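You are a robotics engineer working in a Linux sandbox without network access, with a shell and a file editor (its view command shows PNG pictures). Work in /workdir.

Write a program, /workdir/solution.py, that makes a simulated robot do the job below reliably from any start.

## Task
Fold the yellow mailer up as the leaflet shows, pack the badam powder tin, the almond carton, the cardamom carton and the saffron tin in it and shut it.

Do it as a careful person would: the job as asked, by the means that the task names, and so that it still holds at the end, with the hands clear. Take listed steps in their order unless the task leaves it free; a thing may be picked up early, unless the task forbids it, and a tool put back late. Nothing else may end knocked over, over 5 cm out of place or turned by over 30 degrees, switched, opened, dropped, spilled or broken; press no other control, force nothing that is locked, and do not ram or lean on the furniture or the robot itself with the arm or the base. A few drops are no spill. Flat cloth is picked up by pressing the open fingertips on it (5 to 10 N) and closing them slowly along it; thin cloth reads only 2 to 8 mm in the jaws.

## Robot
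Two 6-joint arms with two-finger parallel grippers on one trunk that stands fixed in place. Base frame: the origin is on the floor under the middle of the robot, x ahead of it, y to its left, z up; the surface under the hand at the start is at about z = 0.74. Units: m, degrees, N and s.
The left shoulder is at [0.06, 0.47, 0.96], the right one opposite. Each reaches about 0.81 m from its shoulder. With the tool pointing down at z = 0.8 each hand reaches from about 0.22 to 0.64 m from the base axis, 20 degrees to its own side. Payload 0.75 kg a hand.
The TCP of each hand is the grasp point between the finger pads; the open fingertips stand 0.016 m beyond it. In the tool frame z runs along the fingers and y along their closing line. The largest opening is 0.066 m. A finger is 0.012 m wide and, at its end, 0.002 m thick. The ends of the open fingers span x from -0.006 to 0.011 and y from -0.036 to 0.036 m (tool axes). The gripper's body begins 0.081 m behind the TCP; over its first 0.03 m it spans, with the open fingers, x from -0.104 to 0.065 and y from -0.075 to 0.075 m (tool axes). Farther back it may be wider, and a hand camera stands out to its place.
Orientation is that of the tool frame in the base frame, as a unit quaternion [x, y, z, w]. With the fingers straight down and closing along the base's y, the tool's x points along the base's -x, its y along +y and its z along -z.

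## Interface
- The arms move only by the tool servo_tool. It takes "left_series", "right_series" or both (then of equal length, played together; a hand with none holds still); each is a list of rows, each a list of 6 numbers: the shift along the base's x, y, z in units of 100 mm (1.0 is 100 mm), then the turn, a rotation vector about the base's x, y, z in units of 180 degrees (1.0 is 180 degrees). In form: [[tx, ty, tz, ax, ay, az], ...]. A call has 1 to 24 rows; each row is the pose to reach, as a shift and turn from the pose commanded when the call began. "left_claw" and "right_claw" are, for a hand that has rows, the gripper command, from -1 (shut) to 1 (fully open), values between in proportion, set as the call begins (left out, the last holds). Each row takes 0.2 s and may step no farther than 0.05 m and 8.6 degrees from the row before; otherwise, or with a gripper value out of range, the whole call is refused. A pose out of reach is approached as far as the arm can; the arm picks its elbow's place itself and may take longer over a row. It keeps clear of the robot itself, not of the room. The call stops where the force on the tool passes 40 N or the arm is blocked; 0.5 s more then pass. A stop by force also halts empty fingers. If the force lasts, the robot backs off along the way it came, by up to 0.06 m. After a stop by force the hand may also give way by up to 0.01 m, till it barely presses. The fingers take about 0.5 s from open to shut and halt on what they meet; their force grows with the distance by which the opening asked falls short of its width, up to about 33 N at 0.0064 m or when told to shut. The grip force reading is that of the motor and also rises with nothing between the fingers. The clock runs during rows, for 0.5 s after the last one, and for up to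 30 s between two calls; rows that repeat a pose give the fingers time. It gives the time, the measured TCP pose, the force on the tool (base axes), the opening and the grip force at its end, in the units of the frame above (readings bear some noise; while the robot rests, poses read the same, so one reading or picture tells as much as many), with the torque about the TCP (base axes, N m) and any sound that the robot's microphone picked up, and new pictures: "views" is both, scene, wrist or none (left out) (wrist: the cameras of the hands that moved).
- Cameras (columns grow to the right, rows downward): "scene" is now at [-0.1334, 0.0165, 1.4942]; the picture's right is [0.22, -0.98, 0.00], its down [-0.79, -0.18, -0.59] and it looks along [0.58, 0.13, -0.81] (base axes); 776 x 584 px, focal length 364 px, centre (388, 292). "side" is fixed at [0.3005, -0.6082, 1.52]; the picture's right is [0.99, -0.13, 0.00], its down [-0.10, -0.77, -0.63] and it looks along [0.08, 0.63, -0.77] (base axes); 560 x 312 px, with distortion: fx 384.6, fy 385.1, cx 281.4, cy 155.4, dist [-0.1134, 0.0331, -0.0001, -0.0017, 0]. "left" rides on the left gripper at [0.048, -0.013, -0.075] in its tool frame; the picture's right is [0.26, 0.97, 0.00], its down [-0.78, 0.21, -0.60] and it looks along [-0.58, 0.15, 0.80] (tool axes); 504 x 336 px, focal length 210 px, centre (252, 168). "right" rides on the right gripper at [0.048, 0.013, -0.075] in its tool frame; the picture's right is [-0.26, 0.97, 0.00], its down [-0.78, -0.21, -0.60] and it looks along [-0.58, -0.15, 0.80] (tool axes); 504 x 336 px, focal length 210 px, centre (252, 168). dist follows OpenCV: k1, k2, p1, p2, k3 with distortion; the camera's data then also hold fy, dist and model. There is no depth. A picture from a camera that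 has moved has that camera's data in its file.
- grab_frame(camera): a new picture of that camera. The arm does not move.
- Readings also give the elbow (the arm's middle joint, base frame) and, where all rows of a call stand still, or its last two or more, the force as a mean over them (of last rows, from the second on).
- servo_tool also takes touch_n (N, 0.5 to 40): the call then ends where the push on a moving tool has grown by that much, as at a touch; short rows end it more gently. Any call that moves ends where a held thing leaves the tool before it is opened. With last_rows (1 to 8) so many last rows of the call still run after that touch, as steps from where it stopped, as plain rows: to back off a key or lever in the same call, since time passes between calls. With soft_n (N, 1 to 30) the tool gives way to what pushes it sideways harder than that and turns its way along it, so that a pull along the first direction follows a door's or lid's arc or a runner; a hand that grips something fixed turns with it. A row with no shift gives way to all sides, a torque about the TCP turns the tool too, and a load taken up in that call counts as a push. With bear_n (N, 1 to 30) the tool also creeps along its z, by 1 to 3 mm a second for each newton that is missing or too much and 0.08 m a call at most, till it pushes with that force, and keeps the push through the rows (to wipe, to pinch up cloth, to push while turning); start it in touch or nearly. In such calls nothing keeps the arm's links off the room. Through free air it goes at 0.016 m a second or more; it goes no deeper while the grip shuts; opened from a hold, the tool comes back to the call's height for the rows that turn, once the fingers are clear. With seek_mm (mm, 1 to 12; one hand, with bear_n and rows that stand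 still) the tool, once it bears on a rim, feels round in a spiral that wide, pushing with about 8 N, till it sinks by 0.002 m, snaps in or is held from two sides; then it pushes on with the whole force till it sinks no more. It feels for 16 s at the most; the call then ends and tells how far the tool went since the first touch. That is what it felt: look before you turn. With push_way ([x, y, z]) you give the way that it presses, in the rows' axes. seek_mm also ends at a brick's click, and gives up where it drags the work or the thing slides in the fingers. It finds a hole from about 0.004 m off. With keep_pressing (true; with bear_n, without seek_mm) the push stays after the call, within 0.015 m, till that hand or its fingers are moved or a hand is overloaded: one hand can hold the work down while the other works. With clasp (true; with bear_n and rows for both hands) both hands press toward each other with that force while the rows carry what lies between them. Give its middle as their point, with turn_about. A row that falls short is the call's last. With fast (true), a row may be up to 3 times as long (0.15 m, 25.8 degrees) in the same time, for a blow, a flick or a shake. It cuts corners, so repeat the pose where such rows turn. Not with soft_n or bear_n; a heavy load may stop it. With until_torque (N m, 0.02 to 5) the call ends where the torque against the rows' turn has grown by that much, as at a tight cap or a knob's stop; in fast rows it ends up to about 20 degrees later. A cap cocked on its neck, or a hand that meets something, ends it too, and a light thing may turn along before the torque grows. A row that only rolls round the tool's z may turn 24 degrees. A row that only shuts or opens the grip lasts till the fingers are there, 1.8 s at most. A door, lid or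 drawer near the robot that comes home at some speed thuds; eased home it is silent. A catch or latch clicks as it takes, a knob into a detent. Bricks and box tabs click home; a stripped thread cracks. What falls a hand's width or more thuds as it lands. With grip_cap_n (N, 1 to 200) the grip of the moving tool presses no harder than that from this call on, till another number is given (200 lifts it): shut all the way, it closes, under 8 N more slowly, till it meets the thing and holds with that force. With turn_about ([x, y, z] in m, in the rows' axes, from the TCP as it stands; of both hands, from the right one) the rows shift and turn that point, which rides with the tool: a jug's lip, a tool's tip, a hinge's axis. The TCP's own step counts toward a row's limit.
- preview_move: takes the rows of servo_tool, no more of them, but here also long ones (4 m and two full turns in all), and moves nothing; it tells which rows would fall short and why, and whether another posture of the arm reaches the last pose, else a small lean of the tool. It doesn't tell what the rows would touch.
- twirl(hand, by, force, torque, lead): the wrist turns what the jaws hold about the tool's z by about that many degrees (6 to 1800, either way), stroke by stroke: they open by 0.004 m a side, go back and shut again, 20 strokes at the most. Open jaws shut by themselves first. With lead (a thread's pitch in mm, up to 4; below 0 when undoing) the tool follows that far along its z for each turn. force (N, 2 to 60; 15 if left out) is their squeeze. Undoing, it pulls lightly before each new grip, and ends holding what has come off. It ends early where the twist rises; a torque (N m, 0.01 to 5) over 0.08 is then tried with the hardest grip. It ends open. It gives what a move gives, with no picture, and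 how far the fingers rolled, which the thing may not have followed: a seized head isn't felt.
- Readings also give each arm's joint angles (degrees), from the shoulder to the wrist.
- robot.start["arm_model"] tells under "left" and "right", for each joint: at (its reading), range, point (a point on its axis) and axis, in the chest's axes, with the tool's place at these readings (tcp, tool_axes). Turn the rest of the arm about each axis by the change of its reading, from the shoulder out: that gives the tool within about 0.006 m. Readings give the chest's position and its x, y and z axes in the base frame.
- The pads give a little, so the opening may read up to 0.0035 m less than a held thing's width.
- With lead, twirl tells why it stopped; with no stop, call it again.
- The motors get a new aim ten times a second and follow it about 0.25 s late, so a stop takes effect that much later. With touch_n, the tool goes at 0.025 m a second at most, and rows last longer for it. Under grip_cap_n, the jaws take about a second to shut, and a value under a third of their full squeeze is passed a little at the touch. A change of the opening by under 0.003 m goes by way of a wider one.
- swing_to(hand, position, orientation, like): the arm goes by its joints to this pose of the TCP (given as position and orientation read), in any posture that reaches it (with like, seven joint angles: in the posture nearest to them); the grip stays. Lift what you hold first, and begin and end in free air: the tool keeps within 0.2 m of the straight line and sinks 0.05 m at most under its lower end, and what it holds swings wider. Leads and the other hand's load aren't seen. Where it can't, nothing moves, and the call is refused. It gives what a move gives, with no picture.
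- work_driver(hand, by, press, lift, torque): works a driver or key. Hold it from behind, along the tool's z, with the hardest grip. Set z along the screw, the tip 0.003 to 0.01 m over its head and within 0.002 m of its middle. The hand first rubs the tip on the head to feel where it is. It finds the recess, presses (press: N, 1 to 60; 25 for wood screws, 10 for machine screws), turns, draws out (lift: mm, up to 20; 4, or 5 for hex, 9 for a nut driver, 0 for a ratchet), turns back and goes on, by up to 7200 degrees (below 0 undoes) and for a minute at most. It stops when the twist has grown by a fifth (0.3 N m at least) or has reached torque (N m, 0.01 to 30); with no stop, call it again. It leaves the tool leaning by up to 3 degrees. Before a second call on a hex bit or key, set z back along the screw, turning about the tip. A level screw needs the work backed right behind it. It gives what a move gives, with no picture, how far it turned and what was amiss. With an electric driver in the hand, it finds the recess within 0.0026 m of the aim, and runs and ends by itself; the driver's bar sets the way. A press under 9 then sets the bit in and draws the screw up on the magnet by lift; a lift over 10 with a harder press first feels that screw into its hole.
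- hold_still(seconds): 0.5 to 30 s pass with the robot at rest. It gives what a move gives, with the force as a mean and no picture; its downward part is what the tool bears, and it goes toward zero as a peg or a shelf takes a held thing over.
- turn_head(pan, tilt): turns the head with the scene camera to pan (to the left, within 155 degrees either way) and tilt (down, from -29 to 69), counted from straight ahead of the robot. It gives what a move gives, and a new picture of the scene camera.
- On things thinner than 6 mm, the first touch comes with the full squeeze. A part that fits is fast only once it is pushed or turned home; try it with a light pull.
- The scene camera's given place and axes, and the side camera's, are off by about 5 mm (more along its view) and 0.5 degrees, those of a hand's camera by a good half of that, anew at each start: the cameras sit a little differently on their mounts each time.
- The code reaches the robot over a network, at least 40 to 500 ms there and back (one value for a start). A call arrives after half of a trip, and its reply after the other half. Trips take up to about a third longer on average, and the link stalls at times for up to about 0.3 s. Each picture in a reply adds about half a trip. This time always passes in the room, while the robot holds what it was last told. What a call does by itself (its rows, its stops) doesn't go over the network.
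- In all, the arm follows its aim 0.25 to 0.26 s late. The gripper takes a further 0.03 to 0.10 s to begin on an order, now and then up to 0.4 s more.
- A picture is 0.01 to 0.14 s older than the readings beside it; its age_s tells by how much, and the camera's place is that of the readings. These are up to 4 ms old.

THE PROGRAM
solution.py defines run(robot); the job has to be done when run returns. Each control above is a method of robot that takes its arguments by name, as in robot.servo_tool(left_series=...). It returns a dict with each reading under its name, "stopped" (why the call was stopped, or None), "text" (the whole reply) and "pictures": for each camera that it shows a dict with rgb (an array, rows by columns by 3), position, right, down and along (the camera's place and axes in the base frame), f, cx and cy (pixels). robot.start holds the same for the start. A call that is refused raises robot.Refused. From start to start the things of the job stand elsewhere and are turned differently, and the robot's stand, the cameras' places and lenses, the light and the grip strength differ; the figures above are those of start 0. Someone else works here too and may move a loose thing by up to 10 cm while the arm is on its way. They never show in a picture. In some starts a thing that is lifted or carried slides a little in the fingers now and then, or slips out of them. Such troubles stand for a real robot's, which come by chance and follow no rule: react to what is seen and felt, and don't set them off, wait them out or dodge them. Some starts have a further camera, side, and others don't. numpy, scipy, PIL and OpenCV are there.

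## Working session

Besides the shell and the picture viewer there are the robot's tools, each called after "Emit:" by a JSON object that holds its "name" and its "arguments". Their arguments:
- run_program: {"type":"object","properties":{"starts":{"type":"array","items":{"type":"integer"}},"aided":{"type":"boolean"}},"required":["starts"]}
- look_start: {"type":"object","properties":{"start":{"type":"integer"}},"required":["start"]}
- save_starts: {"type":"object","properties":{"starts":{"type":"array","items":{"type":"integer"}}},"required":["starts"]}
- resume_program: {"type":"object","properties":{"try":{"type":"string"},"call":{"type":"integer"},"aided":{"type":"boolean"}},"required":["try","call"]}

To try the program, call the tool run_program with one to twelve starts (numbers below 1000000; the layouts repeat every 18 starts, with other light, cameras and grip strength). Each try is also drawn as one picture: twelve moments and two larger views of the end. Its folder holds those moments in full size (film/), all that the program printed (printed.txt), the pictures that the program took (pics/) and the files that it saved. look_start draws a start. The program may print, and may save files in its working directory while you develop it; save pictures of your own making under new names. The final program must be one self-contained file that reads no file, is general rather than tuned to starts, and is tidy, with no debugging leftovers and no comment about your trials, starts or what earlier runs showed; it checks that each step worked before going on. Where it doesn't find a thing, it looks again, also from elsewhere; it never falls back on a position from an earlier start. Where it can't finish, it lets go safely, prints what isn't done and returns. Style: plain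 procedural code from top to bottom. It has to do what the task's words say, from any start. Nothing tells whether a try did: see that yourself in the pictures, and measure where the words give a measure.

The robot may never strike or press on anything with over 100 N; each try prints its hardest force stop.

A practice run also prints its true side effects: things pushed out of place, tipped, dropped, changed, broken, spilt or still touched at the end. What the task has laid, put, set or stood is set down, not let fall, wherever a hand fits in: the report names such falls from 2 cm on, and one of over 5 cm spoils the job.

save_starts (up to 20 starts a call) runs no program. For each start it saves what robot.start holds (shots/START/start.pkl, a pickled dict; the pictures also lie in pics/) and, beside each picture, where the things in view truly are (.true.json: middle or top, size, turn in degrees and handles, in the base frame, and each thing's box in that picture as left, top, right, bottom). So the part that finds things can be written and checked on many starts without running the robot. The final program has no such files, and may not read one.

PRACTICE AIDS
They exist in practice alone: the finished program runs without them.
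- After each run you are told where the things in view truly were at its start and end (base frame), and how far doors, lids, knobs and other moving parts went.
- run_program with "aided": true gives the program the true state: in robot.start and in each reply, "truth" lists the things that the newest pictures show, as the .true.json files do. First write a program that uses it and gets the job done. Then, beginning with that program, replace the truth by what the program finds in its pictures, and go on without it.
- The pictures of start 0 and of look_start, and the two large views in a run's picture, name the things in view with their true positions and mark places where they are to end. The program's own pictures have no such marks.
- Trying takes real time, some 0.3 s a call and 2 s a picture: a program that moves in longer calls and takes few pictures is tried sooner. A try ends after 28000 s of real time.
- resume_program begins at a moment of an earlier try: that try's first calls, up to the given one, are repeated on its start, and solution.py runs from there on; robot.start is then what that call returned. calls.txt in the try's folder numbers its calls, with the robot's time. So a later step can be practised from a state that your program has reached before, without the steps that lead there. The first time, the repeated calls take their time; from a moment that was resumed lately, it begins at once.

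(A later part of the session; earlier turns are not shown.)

```bash
cd /workdir && ls src work && wc -l src/* && cat src/a_arm.py
```

```text
src:
a_arm.py
b_flat.py
c_card.py
dev.py
e_fold.py

work:
L.py
a.png
b.png
blank.png
calib.pkl
calibx.pkl
chk.py
film.py
fit1.py
fit2.py
fit3.py
fit4.py
fit5.py
fit6.py
fit7.py
fit8.py
fit9.py
geo.py
kin.py
lg.py
lib0.py
lib1.py
lib2.py
m.py
mk.sh
mont.py
sheet.py
sheet0.png
sheet1.png
t.py
t2.py
vis0.py
  193 src/a_arm.py
  143 src/b_flat.py
   44 src/c_card.py
   53 src/dev.py
  220 src/e_fold.py
  653 total
import cv2
import numpy as np
from scipy.optimize import least_squares
from scipy.spatial.transform import Rotation

SIDE = {'left': 1, 'right': -1}
OTHER = {'left': 'right', 'right': 'left'}
TABLE = 740.0
UPPER_ARM, FOREARM, HAND = np.array([59.6, 0, 300]), 300.0, 199.8
JOINT_STIFFNESS = np.array([130, 125, 200, 60, 60, 20])
TIP = np.array([2.5, 0, 16])
UP, PUSH = np.eye(7)[[2, 6]]
DOWN = np.diag([-1.0, 1, -1])
arm = {'left': {}, 'right': {}}
now = {}


class Failed(Exception):
    pass


def turn(vector):
    return cv2.Rodrigues(np.radians(np.asarray(vector, float)))[0]


def rx(a):
    return turn([a, 0, 0])


def ry(a):
    return turn([0, a, 0])


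def rz(a):
    return turn([0, 0, a])


def turn_vector(R):
    return np.degrees(Rotation.from_matrix(R).as_rotvec())


def wrapped(angle, period=360):
    return (angle + period / 2) % period - period / 2


def forward(hand, q):
    """TCP place and axes at the six joint angles, with each joint's point and axis."""
    s = SIDE[hand]
    shoulder = np.array([60, 470 * s, 960])
    R0 = rz(-s * q[0])
    R1 = R0 @ ry(q[1])
    R2 = R1 @ ry(q[2] - 90)
    R3 = R2 @ rx(-s * q[3])
    R = R3 @ ry(q[4]) @ rx(-s * q[5]) @ ry(90)
    elbow = shoulder + R1 @ UPPER_ARM
    wrist = elbow + FOREARM * R2[:, 0]
    points = np.array([shoulder, shoulder, elbow, wrist, wrist, wrist])
    axes = np.array([[0, 0, -s], R0[:, 1], R0[:, 1], -s * R2[:, 0], R3[:, 1], -s * R[:, 2]])
    return wrist + HAND * R[:, 2], R, points, axes


def inverse(hand, p, R):
    """Joint angles for a TCP pose, or None beyond the arm's reach."""
    s = SIDE[hand]
    w = p - HAND * R[:, 2] - [60, 470 * s, 960]
    d, upper = np.linalg.norm(w), np.linalg.norm(UPPER_ARM)
    if d > upper + FOREARM - 1:
        return None
    heading = np.degrees(np.arctan2(w[1], w[0]))
    rise = np.degrees(np.arcsin(w[2] / d))
    a = np.degrees(np.arccos((upper ** 2 + d * d - FOREARM ** 2) / (2 * upper * d)))
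    b = np.degrees(np.arccos((FOREARM ** 2 + d * d - upper ** 2) / (2 * FOREARM * d)))
    lift = 90 - rise - a - np.degrees(np.arctan2(UPPER_ARM[0], UPPER_ARM[2]))
    rest = (rz(heading) @ ry(b - rise)).T @ R @ ry(-90)
    roll, pitch, spin = Rotation.from_matrix(rest).as_euler('XYX', degrees=True)
    return np.array([-s * heading, lift, 90 + b - rise - lift, -s * roll, pitch, -s * spin])


def sag_and_friction(hand, q, push=0):
    """Degrees by which each joint gives under the arm's weight and a downward push, and by which it sticks."""
    p, R, points, axes = forward(hand, q)
    lever = 2.1 * (points[2] - points[1]) / 300 + (points[3] - points[2]) / 300 + 0.35 * R[:, 2]
    sag = axes @ np.cross(lever, [0, 0, -1]) * [0, 0.63, 0.25, 1.1, 0.1, 0]
    give = np.degrees(np.cross(axes, p + R @ TIP - points)[:, 2] / 1000 * push / JOINT_STIFFNESS)
    return sag + give, [0.15, 0.4, 0.4, 0.13, 0.25, 0.17] + np.array([0, 0.45, 0, 0, 0, 0]) * abs(sag)


def true_tool(hand, q, errors=None):
    """Where the TCP really is at these joint readings."""
    errors = arm[hand]['errors'] if errors is None else errors
    p, R = forward(hand, q + errors[:6])[:2]
    return p + errors[6:9], R


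def axes_of(pose):
    """A pose is the fingertips' x, y, z, the lean of the fingers along x and y, the yaw and the downward push."""
    return turn([pose[4], -pose[3], 0]) @ rz(pose[5]) @ DOWN


def joints_for(hand, pose):
    R, errors = axes_of(pose), arm[hand]['errors']
    q = inverse(hand, pose[:3] - R @ TIP - errors[6:9], R)
    if q is None:
        return None
    q = q - errors[:6]
    return q if max(abs(q[3]), abs(q[5])) < 173 and 8 < q[4] < 125 and q[1] < 70 else None


def read_joints(hand):
    reply = now['reply']
    R = Rotation.from_quat(reply[hand + '_orientation']).as_matrix()
    q = np.delete(reply[hand + '_joint angles'], 2)
    fine = inverse(hand, 1000 * np.array(reply[hand + '_position']), R)
    return fine if fine is not None and abs(fine - q).max() < 0.5 else q


def pose_of(tip, R, near_yaw):
    z = R[:, 2]
    lean = z[:2] / max(np.hypot(*z[:2]), 1e-9) * np.degrees(np.arccos(min(-z[2], 1)))
    level = turn([lean[1], -lean[0], 0]).T @ R @ DOWN
    return np.r_[tip, lean, near_yaw + wrapped(np.degrees(np.arctan2(level[1, 0], level[0, 0])) - near_yaw), 0]


def read_pose(hand):
    p, R = true_tool(hand, read_joints(hand))
    return pose_of(p + R @ TIP, R, arm[hand]['pose'][5])


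def opening(hand):
    return 1000 * now['reply'][hand + '_gripper_width']


def take_over(hand, droop=0):
    """Carry on from where the arm is."""
    q = read_joints(hand)
    arm[hand].update(pose=read_pose(hand), q=q, sent=forward(hand, q - droop)[:2])


def rows_through(paths, step, swing):
    """Commands that take the hands through their waypoints together, with sag and friction made up for."""
    rows = {hand: [] for hand in paths}
    for i in range(1, max(map(len, paths.values()))):
        legs = {hand: path[[min(i - 1, len(path) - 1), min(i, len(path) - 1)]] for hand, path in paths.items()}
        n = max(max(np.linalg.norm((b - a)[:3]) / step, np.linalg.norm((b - a)[3:]) / swing) for a, b in legs.values())
        for hand, (a, b) in legs.items():
            for pose in np.linspace(a, b, int(n) + 2)[1:]:
                q = joints_for(hand, pose)
                if q is None:
                    raise Failed(f'the {hand} hand cannot reach {pose.round()}')
                last = rows[hand][-1] if rows[hand] else arm[hand]
                play = np.clip(last['play'] + (q - last['q']) / 0.15, -1, 1)
                sag, friction = sag_and_friction(hand, q, pose[6])
                rows[hand].append(dict(pose=pose, q=q, play=play, sent=forward(hand, q - sag + friction * play)[:2]))
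                (p0, R0), (p1, R1) = last['sent'], rows[hand][-1]['sent']
                if np.linalg.norm(p1 - p0) > 49 or np.linalg.norm(turn_vector(R1 @ R0.T)) > 8.4:
                    return rows_through(paths, 0.8 * step, 0.8 * swing)
    return rows


def move(paths, step=30, swing=6, dwell=0, grip=None, squeeze=200, views=None, **options):
    """Take the hands through their waypoints; grip maps a hand to its opening in mm."""
    rows = rows_through({hand: np.vstack([arm[hand]['pose'], path]) for hand, path in paths.items()}, step, swing)
    count = len(next(iter(rows.values()))) + dwell
    for part in np.array_split(np.arange(count), (count + 23) // 24):
        call = dict(options, views=views) if views and part[-1] == count - 1 else dict(options)
        for hand in rows:
            p0, R0 = arm[hand]['sent']
            mine = [rows[hand][min(i, count - dwell - 1)] for i in part]
            call[hand + '_series'] = [np.r_[(row['sent'][0] - p0) / 100, turn_vector(row['sent'][1] @ R0.T) / 180].tolist() for row in mine]
            if grip and hand in grip:
                call.update({hand + '_claw': float(np.clip(grip[hand] / 33 - 1, -1, 1)), 'grip_cap_n': squeeze})
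            arm[hand].update(mine[-1])
        reply = ask('servo_tool', **call)
        if reply['stopped'] or any('out of reach' in key for key in reply):
            for hand in SIDE if reply['stopped'] else rows:
                take_over(hand)
            raise Failed(reply['stopped'] or 'a pose was out of reach')


def ask(control, **arguments):
    reply = getattr(now['robot'], control)(**arguments)
    if 'clock' in reply:
        now['reply'] = reply
    return reply


def begin(robot):
    now.update(robot=robot, reply=robot.start)
    for hand in SIDE:
        arm[hand].update(errors=np.zeros(15), play=np.zeros(6), pose=np.zeros(7))
        take_over(hand, np.array([0, 1.0, 0.45, 0, 0, 0]))
```

```bash
cd /workdir && cat src/b_flat.py src/c_card.py
```

```text
CARD = 2.8
HALF_OUTLINE = [(-129, 12), (-129, 104), (-126.7, 106), (-124, 142.5), (-111, 166.2), (-70, 166.2), (-66.5, 167), (-66.5, 171.3),
                (-62.8, 172), (-62.8, 178), (-60, 238.3), (-47, 238.3), (-46, 241), (-24, 241), (-23, 238.3)]
HALF_OUTLINE += [(-u, v) for u, v in HALF_OUTLINE[:1:-1]]
HALF_OUTLINE += [(129, 104), (133.3, 105), (141, 117.7), (160, 134.3), (186, 150), (233.5, 150), (252, 97), (259, 97), (260, 92), (295, 92),
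                 (305, 89.2), (312.2, 82), (315, 72)]
OUTLINE = np.array(HALF_OUTLINE + [(u, -v) for u, v in HALF_OUTLINE[::-1]])
ERROR_SPREAD = np.array([1, 0.5, 0.5, 3.5, 3.5, 3.5, 12, 4, 2, 3, 3, 4, 0.3, 0.3, 0.3])
box = {}


def at(u, v, w, lean_u=0, lean_v=0, yaw=0):
    """A pose given in the mailer's frame."""
    R = rz(box['yaw'])
    return np.r_[R @ [u, v, w] + [box['x'], box['y'], TABLE], R[:2, :2] @ [lean_u, lean_v], yaw + box['yaw'], 0]


def on(hand, u, v, w, lean_u=0, lean_v=0, yaw=0):
    """A pose in the mailer's frame as written for the left side, mirrored for the right."""
    s = SIDE[hand]
    return at(u, s * v, w, lean_u, s * lean_v, s * yaw)


def in_box(point):
    return (point[..., :3] - [box['x'], box['y'], TABLE]) @ rz(box['yaw'])


def shifted(camera, change):
    return dict(camera, p=camera['p'] + change[:3], R=turn(change[3:]) @ camera['R'])


def view_of(name, reply):
    """A picture with the camera's place as given; of a hand's camera, also its mount and the joints."""
    picture = reply['pictures'][name]
    camera = dict(name=name, rgb=picture['rgb'], f=picture['f'], centre=np.array([picture['cx'], picture['cy']]) - 0.5,
                  p=1000 * np.array(picture['position']), R=np.array([picture['right'], picture['down'], picture['along']]).T)
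    if name in SIDE:
        q = read_joints(name)
        p, R = forward(name, q)[:2]
        camera.update(q=q, mount=((camera['p'] - p) @ R, R.T @ camera['R']))
        return mounted(camera, arm[name]['errors'])
    return shifted(camera, now.get('head error', np.zeros(6)))


def mounted(camera, errors):
    p, R = true_tool(camera['name'], camera['q'], errors)
    return dict(camera, p=p + R @ (camera['mount'][0] + errors[9:12]), R=R @ turn(errors[12:]) @ camera['mount'][1])


def project(camera, points):
    d = (points - camera['p']) @ camera['R']
    return d[..., :2] / np.maximum(d[..., 2:], 5) * camera['f'] + camera['centre']


def sample(image, pixels):
    pixels = np.asarray(pixels, np.float32)
    return cv2.remap(image, pixels[..., 0], pixels[..., 1], cv2.INTER_LINEAR)


def along_edges(corners, spacing):
    """Points along an open polygon's longer edges, with their directions."""
    points, directions = [], []
    for a, b in zip(corners[:-1], corners[1:]):
        length = np.linalg.norm(b - a)
        n = max(int(length / spacing), 1) if length > 7.2 else 0
        points += [a + (i + 0.5) / n * (b - a) for i in range(n)]
        directions += [(b - a) / length] * n
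    return np.array(points), np.array(directions)


def fit_camera(camera, reaches, stiffness):
    """Move a camera till the flat blank's outline lies on the edges between card and table."""
    flat, direction = along_edges(np.c_[OUTLINE, 0 * OUTLINE[:, 0]], 5)
    foot = flat @ rz(box['yaw']).T + [box['x'], box['y'], TABLE]
    direction = direction @ rz(box['yaw']).T
    rgb = camera['rgb'].astype(np.float32)
    light = rgb.sum(2) + 20
    warm = rgb[..., 0] - rgb[..., 2]
    green = cv2.GaussianBlur((rgb[..., 1] - rgb[..., 0]) / light, (0, 0), 1)
    total = np.zeros(6)
    for reach in reaches:
        moved = shifted(camera, total)
        pixel = project(moved, foot)
        normal = (project(moved, foot + direction) - pixel)[:, ::-1] * [1, -1]
        normal /= np.linalg.norm(normal, axis=1, keepdims=True)
        upper = ((project(moved, foot + [0, 0, CARD]) - pixel) * normal).sum(1) > 0
        edge = foot + np.outer(upper, [0, 0, CARD])
        pixel = project(moved, edge)
        k = np.arange(-reach - 3, reach + 3.1, 0.5)
        line = pixel[:, None] + normal[:, None] * k[:, None]
        yellow, level = sample(warm / light, line), sample(warm, line)
        fall = level[:, 4:-8] - level[:, 8:-4]
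        score = fall * ((yellow[:, :-12] > 0.12) & (yellow[:, 12:] < 0.05) & (sample(green, line)[:, 12:] > 0.025))
        best = score.argmax(1)
        good = (score.max(1) > 4) & ((foot - moved['p']) @ moved['R'][:, 2] > 30)
        weight = np.maximum(fall, 0) ** 2 * (abs(np.arange(fall.shape[1]) - best[:, None]) <= 4)
        found = pixel + normal * ((weight * k[6:-6]).sum(1) / (weight.sum(1) + 1e-9))[:, None]
        hold = np.maximum(stiffness, np.repeat([reach / 10 if reach > 10 else 0, 0], 3))

        def misfit(change):
            return np.r_[((project(shifted(camera, change), edge) - found) * normal).sum(1)[good], change * hold]

        fit = least_squares(misfit, total, loss='cauchy', f_scale=reach / 6)
        total = fit.x
    return total, fit.jac.T @ fit.jac, int((abs(fit.fun[:-6]) < 0.7).sum()), int(good.sum())


def fit_arm(hand, sightings):
    """The joint offsets, shift of the arm and error of the camera's mount that explain the sightings."""
    def misfit(errors):
        parts = [errors / ERROR_SPREAD]
        for seen, weight in sightings:
            model = mounted(seen, errors)
            parts.append(weight @ np.r_[model['p'] - seen['p'], turn_vector(model['R'] @ seen['R'].T)])
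        return np.concatenate(parts)

    fit = least_squares(misfit, arm[hand]['errors'], loss='soft_l1', x_scale=ERROR_SPREAD)
    arm[hand]['errors'] = fit.x
    return np.mean(abs(fit.fun[15:]))


def parked(hand):
    return np.array([330, 330 * SIDE[hand], 950, 0, 0, 0, 0])


def calibrate():
    stations = [(0, 200, 110, 0, 0, -90), (0, 150, 70, 0, 0, -45), (-60, 130, 70, 0, 0, 0), (0, 130, 60, 0, -40, 0), (-20, 150, 70, 25, 0, 0),
                (60, 130, 70, 0, -45, -90), (150, 130, 70, -20, -20, -90), (100, 150, 70, 0, 0, -135), (60, 140, 70, 0, -20, -180),
                (-70, 150, 60, 20, 0, -90)]
    sightings = {hand: [] for hand in SIDE}
    for station in stations:
        move({hand: on(hand, *station) for hand in SIDE}, dwell=1, views='wrist', grip=dict(left=66, right=66))
        for hand in SIDE:
            camera = view_of(hand, now['reply'])
            change, information, close, found = fit_camera(camera, (40, 30, 20, 12, 8, 5, 4, 4), 0.05)
            if close > 40 and close > 0.6 * found:
                spread = np.linalg.inv(information) + np.diag(np.repeat([0.3, 0.05], 3) ** 2)
                sightings[hand].append((shifted(camera, change), np.linalg.cholesky(np.linalg.inv(spread)).T))
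                chi = fit_arm(hand, sightings[hand])
    for hand in SIDE:
        print(hand, len(sightings[hand]), round(fit_arm(hand, sightings[hand]), 2), arm[hand]['errors'][:12])


def panel_table():
    """Each panel's parent, a point of its crease, the way it extends from there, and its outline on the flat blank."""
    def both_halves(half):
        return half + [(u, -v) for u, v in half[::-1]]

    ear = [(70, 104.8), (70, 166.2), (111, 166.2), (124, 142.5), (126.7, 104.8)]
    panels = {
        'base': (None, (0, 0), (1, 0), both_halves([(-66.5, 108.2), (66.5, 108.2)])),
        'front wall': ('base', (-66.5, 0), (-1, 0), both_halves([(-119, 4), (-129, 11), (-129, 104.8), (-66.5, 104.8)])),
        'back wall': ('base', (66.5, 0), (1, 0), both_halves([(66.5, 104.8), (129.1, 104.8)])),
        'lid': ('back wall', (129.1, 0), (1, 0), both_halves([(129.1, 96.8), (259.1, 96.8)])),
        'tuck flap': ('lid', (259.1, 0), (1, 0), both_halves([(259.1, 92), (295, 92), (305, 89.2), (312.2, 82), (315, 72)]))}
    for side, s in SIDE.items():
        for name, parent, outline in (
                ('front ear', 'front wall', [(-u, v) for u, v in ear[::-1]]),
                ('back ear', 'back wall', ear),
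                ('lid wing', 'lid', [(132, 96.8), (133.3, 105), (141, 117.7), (160, 134.3), (186, 150), (233.5, 150), (252, 96.8)]),
                ('outer wall', 'base', [(-66.5, 108.2), (-66.5, 171.3), (66.5, 171.3), (66.5, 108.2)]),
                ('wall top', side + ' outer wall', [(-62.8, 171.3), (-62.8, 178.1), (62.8, 178.1), (62.8, 171.3)]),
                ('inner wall', side + ' wall top', [(-62.8, 178.1), (-60, 239.3), (60, 239.3), (62.8, 178.1)])):
            panels[f'{side} {name}'] = (parent, (0, s * outline[0][1]), (0, s), [(u, s * v) for u, v in outline[::s]])
    return panels


PANELS = panel_table()
fold = dict.fromkeys(PANELS, 0.0)


def panel_frame(name, angles):
    """The turn and shift that take a panel from the flat blank to its folded place, in the mailer's frame."""
    parent, crease, outward = PANELS[name][:3]
    if parent is None:
        return np.eye(3), np.zeros(3)
    R, t = panel_frame(parent, angles)
    hinge = np.r_[crease, CARD / 2]
    bent = R @ turn(angles.get(name, 0) * np.array([outward[1], -outward[0], 0]))
    return bent, t + (R - bent) @ hinge


def spot(name, point, angles):
    R, t = panel_frame(name, angles)
    return point @ R.T + t
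```

```bash
cd /workdir && cat src/e_fold.py src/dev.py work/mk.sh
```

```text
def press(poses, force=10):
    """Hold the card down with shut fingers."""
    move({hand: [pose + 70 * UP, pose + 10 * UP] for hand, pose in poses.items()}, grip=dict.fromkeys(poses, 0))
    move({hand: [pose, pose + force * PUSH] for hand, pose in poses.items()}, step=4, swing=2.5)


def rise(hands, height, **options):
    poses = {hand: arm[hand]['pose'] * (1 - PUSH) for hand in hands}
    move({hand: [pose, pose + UP * max(TABLE + height - pose[2], 0)] for hand, pose in poses.items()}, **options)


def drawn_back(pose, distance):
    return pose - np.r_[distance * axes_of(pose)[:, 2], 0, 0, 0, 0]


def behind(name, point, angles, lean, yaw=0, width=0, gap=0, lean_along=(0, 0)):
    """The pose that puts the outer fingertip behind this point of a panel, the fingers leaning over its crease."""
    inward, b = -np.r_[PANELS[name][2], 0], np.radians(lean)
    tip = spot(name, np.r_[point, -gap], angles)
    middle = tip + (width / 2 + 1) * (inward * np.cos(b) + [0, 0, np.sin(b)])
    return at(*middle, *(lean * inward[:2] + lean_along), yaw)


def holding(name, point, angles, slant, near_yaw):
    """The pose that pinches a panel at this point of the flat blank, the fingers aimed at its crease but for the slant."""
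    R = rz(box['yaw']) @ panel_frame(name, angles)[0]
    z, y = R @ rz(slant) @ -np.r_[PANELS[name][2], 0], R[:, 2]
    tip = at(*spot(name, np.r_[point, CARD / 2], angles))[:3]
    poses = [pose_of(tip, np.c_[np.cross(k * y, z), k * y, z], near_yaw) for k in (1, -1)]
    return min(poses, key=lambda pose: abs(pose[5] - near_yaw))


def slide_blank(goal):
    """Slide the blank over the table under both hands' fingertips, and make up for what the arms lag."""
    def fingers():
        return {hand: on(hand, -14, 90, CARD, 7, -20, -90) for hand in SIDE}

    press(fingers(), 4)
    paths = {hand: [] for hand in SIDE}
    for box['x'], box['y'], box['yaw'] in np.linspace([box['x'], box['y'], box['yaw']], goal, 6)[1:]:
        for hand, pose in fingers().items():
            paths[hand].append(pose + 4 * PUSH)
    move(paths, step=4, swing=2)
    move({hand: paths[hand][-1] + (paths[hand][-1] - read_pose(hand)) * [1, 1, 0, 0, 0, 0, 0] for hand in SIDE}, step=3)
    move({hand: np.r_[read_pose(hand)[:2], paths[hand][-1][2:6], 0] for hand in SIDE}, step=5)
    rise(SIDE, 90)


def at_edge(hand, name, edge, out, height, lean=10):
    return behind(name, np.add(edge, [0, SIDE[hand] * out]), {}, lean, 0, 48, -height)


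def curl(hand, name, edge):
    """Press a fingertip against a flat side panel's edge and lift it by friction till the card keeps a bend."""
    def path(*steps):
        return {hand: [at_edge(hand, name, edge, *step) for step in steps]}

    move(path((6, 60), (6, 8)), grip={hand: 48})
    move(path((5, -1.5), (-6, -1.5)), step=3)
    move(path((-7, 10), (-10, 22, 13), (-14, 30, 16), (-18, 37, 20)), step=1.5)
    say('curled', hand)
    move(path((8, 30, 28)), step=15)


def slip_under(hand, name, edge):
    def path(*steps):
        return {hand: [at_edge(hand, name, edge, *step, 32) for step in steps]}

    move(path((9, 30), (9, 8)), grip={hand: 48})
    move(path((7, 1), (-12, 1), (-17, 26)), step=3)


def let_go(hand, distance=70, width=50):
    pose = arm[hand]['pose']
    move({hand: pose}, grip={hand: width})
    move({hand: drawn_back(pose, distance)})


def swing_by_ear(hand, end, holder, slant, steps):
    """Swing the front or back wall up by its ear, through steps of the wall's and the ear's angle."""
    wall, ear = f'{end} wall', f'{hand} {end} ear'
    u, s = 100 * PANELS[wall][2][0], SIDE[hand]

    def by_ear(angle, bend):
        return holding(ear, (u, 141 * s), {wall: angle, ear: bend}, slant, angle)

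    for attempt in range(5):
        locate()
        try:
            press({OTHER[hand]: at(*holder)})
            scoop(hand, ear, (0.96 * u, 166.2 * s))
            move({hand: by_ear(0, 42)}, step=4)
            move({hand: by_ear(0, 42)}, grip={hand: 0})
            if 1.2 < opening(hand) < 5:
                break
        except Failed:
            pass
        say('missed', hand)
        rise(SIDE, 60, grip={hand: 48})
    else:
        raise Failed(f'the {ear} could not be picked up')
    say('pinched', hand)
    move({hand: [by_ear(*step) for step in steps]}, step=4, swing=3, dwell=10)
    say('swung', hand)
    let_go(hand, 80)
    rise(SIDE, 100)


def fold_front_wall():
    wall = 'front wall'

    def pushing(angle, gap=0):
        lean, sideways = np.interp(angle, [25, 45, 110], [25, 30, 15]), np.interp(angle, [30, 90], [0, -20])
        return behind(wall, (-117, 35), {wall: angle}, lean, -90, 24, gap, (0, sideways))

    locate()
    press({'right': at(30, -20, 5, 0, 33, 90)})
    under = [behind(wall, (u, 35), {}, 22, -90, 24, -height) for u, height in ((-134, 70), (-134, 25), (-130, 4), (-119, 5))]
    move({'left': under[:2]}, grip={'left': 24})
    move({'left': under[2:]}, step=3)
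    say('under', 'left')
    move({'left': [pushing(angle) for angle in np.linspace(25, 90, 5)]}, step=5, grip={'left': 24})
    say('90', 'left')
    move({'left': [pushing(angle) for angle in np.linspace(90, 166, 6)]}, step=5)
    say('over', 'left')
    ask('hold_still', seconds=10)
    move({'left': [pushing(angle) for angle in np.linspace(166, 85, 6)]}, step=10)
    rise(SIDE, 100)
    say('front')


def fold_back_wall():
    wing = 'right lid wing'

    def by_wing(angle):
        bend = np.interp(angle, [90, 140], [0, -9])
        return holding(wing, (222, -128), {'back wall': angle, 'lid': bend, wing: bend}, 15, angle - 180)

    locate()
    first = ang('back wall')
    press({'left': at(-30, 195, 5, 0, -35, -90)})
    move({'right': [drawn_back(by_wing(first), 70) + 40 * UP, drawn_back(by_wing(first), 50)]}, grip={'right': 50})
    move({'right': by_wing(first)}, step=10)
    move({'right': by_wing(first)}, grip={'right': 0})
    say('wing', 'right')
    for a, b in ((first, 100), (100, 130), (130, 157)):
        move({'right': [by_wing(angle) for angle in np.linspace(a, b, 6)]}, step=10, swing=4)
        say(b, 'right')
    ask('hold_still', seconds=20)
    move({'right': [by_wing(angle) for angle in np.linspace(157, 88, 8)]}, step=15, swing=5)
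    let_go('right')
    rise(SIDE, 100)
    say('back')


def holder(hand):
    return on(hand, -14, 55, CARD, 7, -12, 90)


def ear_push(hand, end, angle):
    ear, k = f'{hand} {end} ear', PANELS[end + ' wall'][2][0]
    lean = (8, -20) if k < 0 else (np.interp(angle, [0, 110], [-12, 26]), np.interp(angle, [50, 110], [-50, -42]))
    u, v, w = spot(ear, np.array([k * 96, SIDE[hand] * 151, -2]), {end + ' wall': 81, ear: angle})
    return on(hand, u, abs(v), w, *lean, 90)


def fold_ear(hand, end):
    """Push an ear well past square while the other hand holds the base and keeps the wall from leaning in."""
    locate()
    press({OTHER[hand]: on(OTHER[hand], -41, 55, CARD, 7, -12, 90) if end == 'front' else on(OTHER[hand], 4, 55, CARD, 0, -12, 90)})
    say('held')
    first = ear_push(hand, end, -35)
    move({hand: [first + on(hand, 0, 45, 60) - at(0, 0, 0), first]}, grip={hand: 0})
    move({hand: [ear_push(hand, end, angle) for angle in np.linspace(-10, 40, 3)]}, step=6)
    say(end, hand)
    move({hand: [ear_push(hand, end, angle) for angle in np.linspace(40, 132, 6)]}, step=6)
    say(end, hand)
    ask('hold_still', seconds=10)
    last = ear_push(hand, end, 70)
    move({hand: [ear_push(hand, end, 100), last, drawn_back(last, 80), on(hand, 0, 230, 110, 0, -20, 90)]}, step=15)
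    rise([OTHER[hand]], 40)
    say('rest')


def side_angles(hand, outer, top):
    return {hand + ' outer wall': outer, hand + ' wall top': top, hand + ' inner wall': top}


def side_lift(hand, angle):
    lean_u = np.interp(angle, [20, 70], [0, 20])
    return behind(hand + ' inner wall', (-angle / 5, 227 * SIDE[hand]), side_angles(hand, angle, angle / 2), np.interp(angle, [30, 70], [32, 20]), 0, 48, 0, (lean_u, 0))


def side_roll(hand, outer, top, lean, width, gap=0):
    return behind(hand + ' inner wall', (-22, 218 * SIDE[hand]), side_angles(hand, outer, top), lean, 0, -width - 4, gap, (17, 0))


def fold_side(hand):
    locate()
    press({OTHER[hand]: holder(OTHER[hand])})
    curl(hand, hand + ' inner wall', (0, 238.3 * SIDE[hand]))
    say('rest')
    slip_under(hand, hand + ' inner wall', (0, 238.3 * SIDE[hand]))
    say('under', hand)
    move({hand: [side_lift(hand, angle) for angle in np.linspace(14, 80, 8)]}, step=8)
    say('lifted', hand)
    move({hand: [side_lift(hand, angle) for angle in (70, 55, 40)] + [drawn_back(side_lift(hand, 40), 50)]}, step=15)
    say('rest')
    move({hand: [side_roll(hand, 42, 20, 24, 54, 20) + 40 * UP, side_roll(hand, 42, 20, 24, 54, 20)]}, grip={hand: 54})
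    move({hand: [side_roll(hand, *step, 54) for step in ((45, 20, 24), (58, 26, 24), (70, 32, 22), (82, 39, 18), (90, 46, 12))]}, step=8)
    say('level', hand)
    for top, lean, width in ((58, 5, 48), (68, 0, 38)):
        move({hand: side_roll(hand, 90, top, lean, width)}, step=5, grip={hand: width})
        say(top, hand)
    move({hand: on(hand, -22, 104.8, 36, 17)}, step=3, dwell=5, grip={hand: 0}, squeeze=15)
    say('pinched', hand)
    let_go(hand, 80, 40)
    say('side')


import pickle,glob,copy,time,traceback
np.set_printoptions(precision=1,suppress=True,linewidth=200)
LOG=[];TRUTH={};N=[0];_ask=ask;TAG=['']
def note(r):
    for t in r.get('truth') or []: TRUTH[t['name'].replace('yellow mailer ','')]=dict(t,n=N[0])
def snap(): return copy.deepcopy(dict(arm=arm,now={k:v for k,v in now.items() if k not in('robot','reply')},box=box))
def ask(control,**a):
    if LOG and LOG[-1]['n']==N[0]: LOG[-1].setdefault('after',snap())
    r=_ask(control,**a);N[0]+=1;note(r)
    for k in r:
        if not k.startswith(('left_','right_','chest','head','clock','stopped','text','pictures','truth','arm_model','stops so')) and 'joints allow' not in k: print(N[0],k,r[k])
    if r.get('stopped'): print(N[0],'STOP',r['stopped'][:90])
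    LOG.append(dict(n=N[0],state=snap(),tag=TAG[0],r={k:v for k,v in r.items() if k!='arm_model'}))
    return r
def mark(t):
    TAG[0]=t;print('MARK',N[0],t)
    if LOG: LOG[-1]['state']=snap()
def restore(robot,run,n):
    L=pickle.load(open(glob.glob(f'/workdir/runs/{run}*/log.pkl')[0],'rb'))
    for l in L:
        if l['n']<=n: N[0]=l['n'];note(l['r']);LOG.append(dict(l,r={k:v for k,v in l['r'].items() if k!='pictures'}));st=l['state']
    arm.update(copy.deepcopy(st['arm']));now.update(copy.deepcopy(st['now']),robot=robot,reply=robot.start);box.update(copy.deepcopy(st['box']))
    for h in SIDE: arm[h]['pose']=np.r_[arm[h]['pose'],0][:7]
def tframe():
    A=[0];t=TRUTH['yellow mailer'];Bq=[complex(*t['centre'][:2])*1000]
    for n,uv in {'left outer wall':108.2j,'right outer wall':-108.2j,'back wall':66.5,'front wall':-66.5}.items():
        if n in TRUTH and TRUTH[n]['n']==t['n']: A.append(uv);Bq.append(complex(*TRUTH[n]['pivot'][:2])*1000)
    A=np.array(A);Bq=np.array(Bq);r=((Bq-Bq.mean())*np.conj(A-A.mean())).sum()+3000*np.exp(1j*np.radians((t['yaw']+180)%180-90));r/=abs(r);c=Bq.mean()-r*A.mean()
    box.update(x=c.real,y=c.imag,yaw=np.degrees(np.angle(r)))
def ang(n): return TRUTH[n]['now']
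LAST={}
def angles(tag=''):
    t=TRUTH['yellow mailer'];cur={''.join(w[0] for w in n.split()):t['now'] for n,t in sorted(TRUTH.items()) if 'now' in t}
    cur.update(x=t['centre'][0]*1000,y=t['centre'][1]*1000,z=t['centre'][2]*1000-741,yaw=t['yaw']+90,tilt=t['tilt'])
    ch={k:v for k,v in cur.items() if abs(v-LAST.get(k,0))>1.5};LAST.update(ch)
    print(N[0],tag,' '.join('%s:%.0f'%kv for kv in ch.items()),end=' ')
def angles_old(tag=''):
    t=TRUTH['yellow mailer']
    print(' ',N[0],tag,'box',*[round(v*1000) for v in t['centre']],round(t['yaw']+90),t['tilt'],' '.join(''.join(w[0] for w in n.split())+':%.0f'%t['now']+('?' if t['n']!=N[0] else '') for n,t in sorted(TRUTH.items()) if abs(t.get('now',0))>1.9))
def show(h,tag=''):
    r=now['reply'];print('|',h[0],'off',*(in_box(read_pose(h))-in_box(arm[h]['pose'])).round().astype(int),'F%.0f'%np.linalg.norm(r[h+'_wrist_force']),'w%.1f'%opening(h),end=' ')
def run(robot):
    try: main(robot)
    except Failed as e: print('ERR',e)
    except Exception: print(traceback.format_exc()[-600:])
    finally: pickle.dump(LOG,open('log.pkl','wb'))
def locate(): tframe()
def say(tag,*hands):
    angles(tag)
    if LOG: LOG[-1]['state']=snap()
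    for h in hands: show(h)
    print()
def peek(): ask('grab_frame',camera='scene')
#!/bin/bash
# usage: work/mk.sh < main.py  : builds a development solution.py from src/
cd /workdir; cat src/[a-z]_*.py src/dev.py - > solution.py; python3 -c "import ast;ast.parse(open('solution.py').read())"
```

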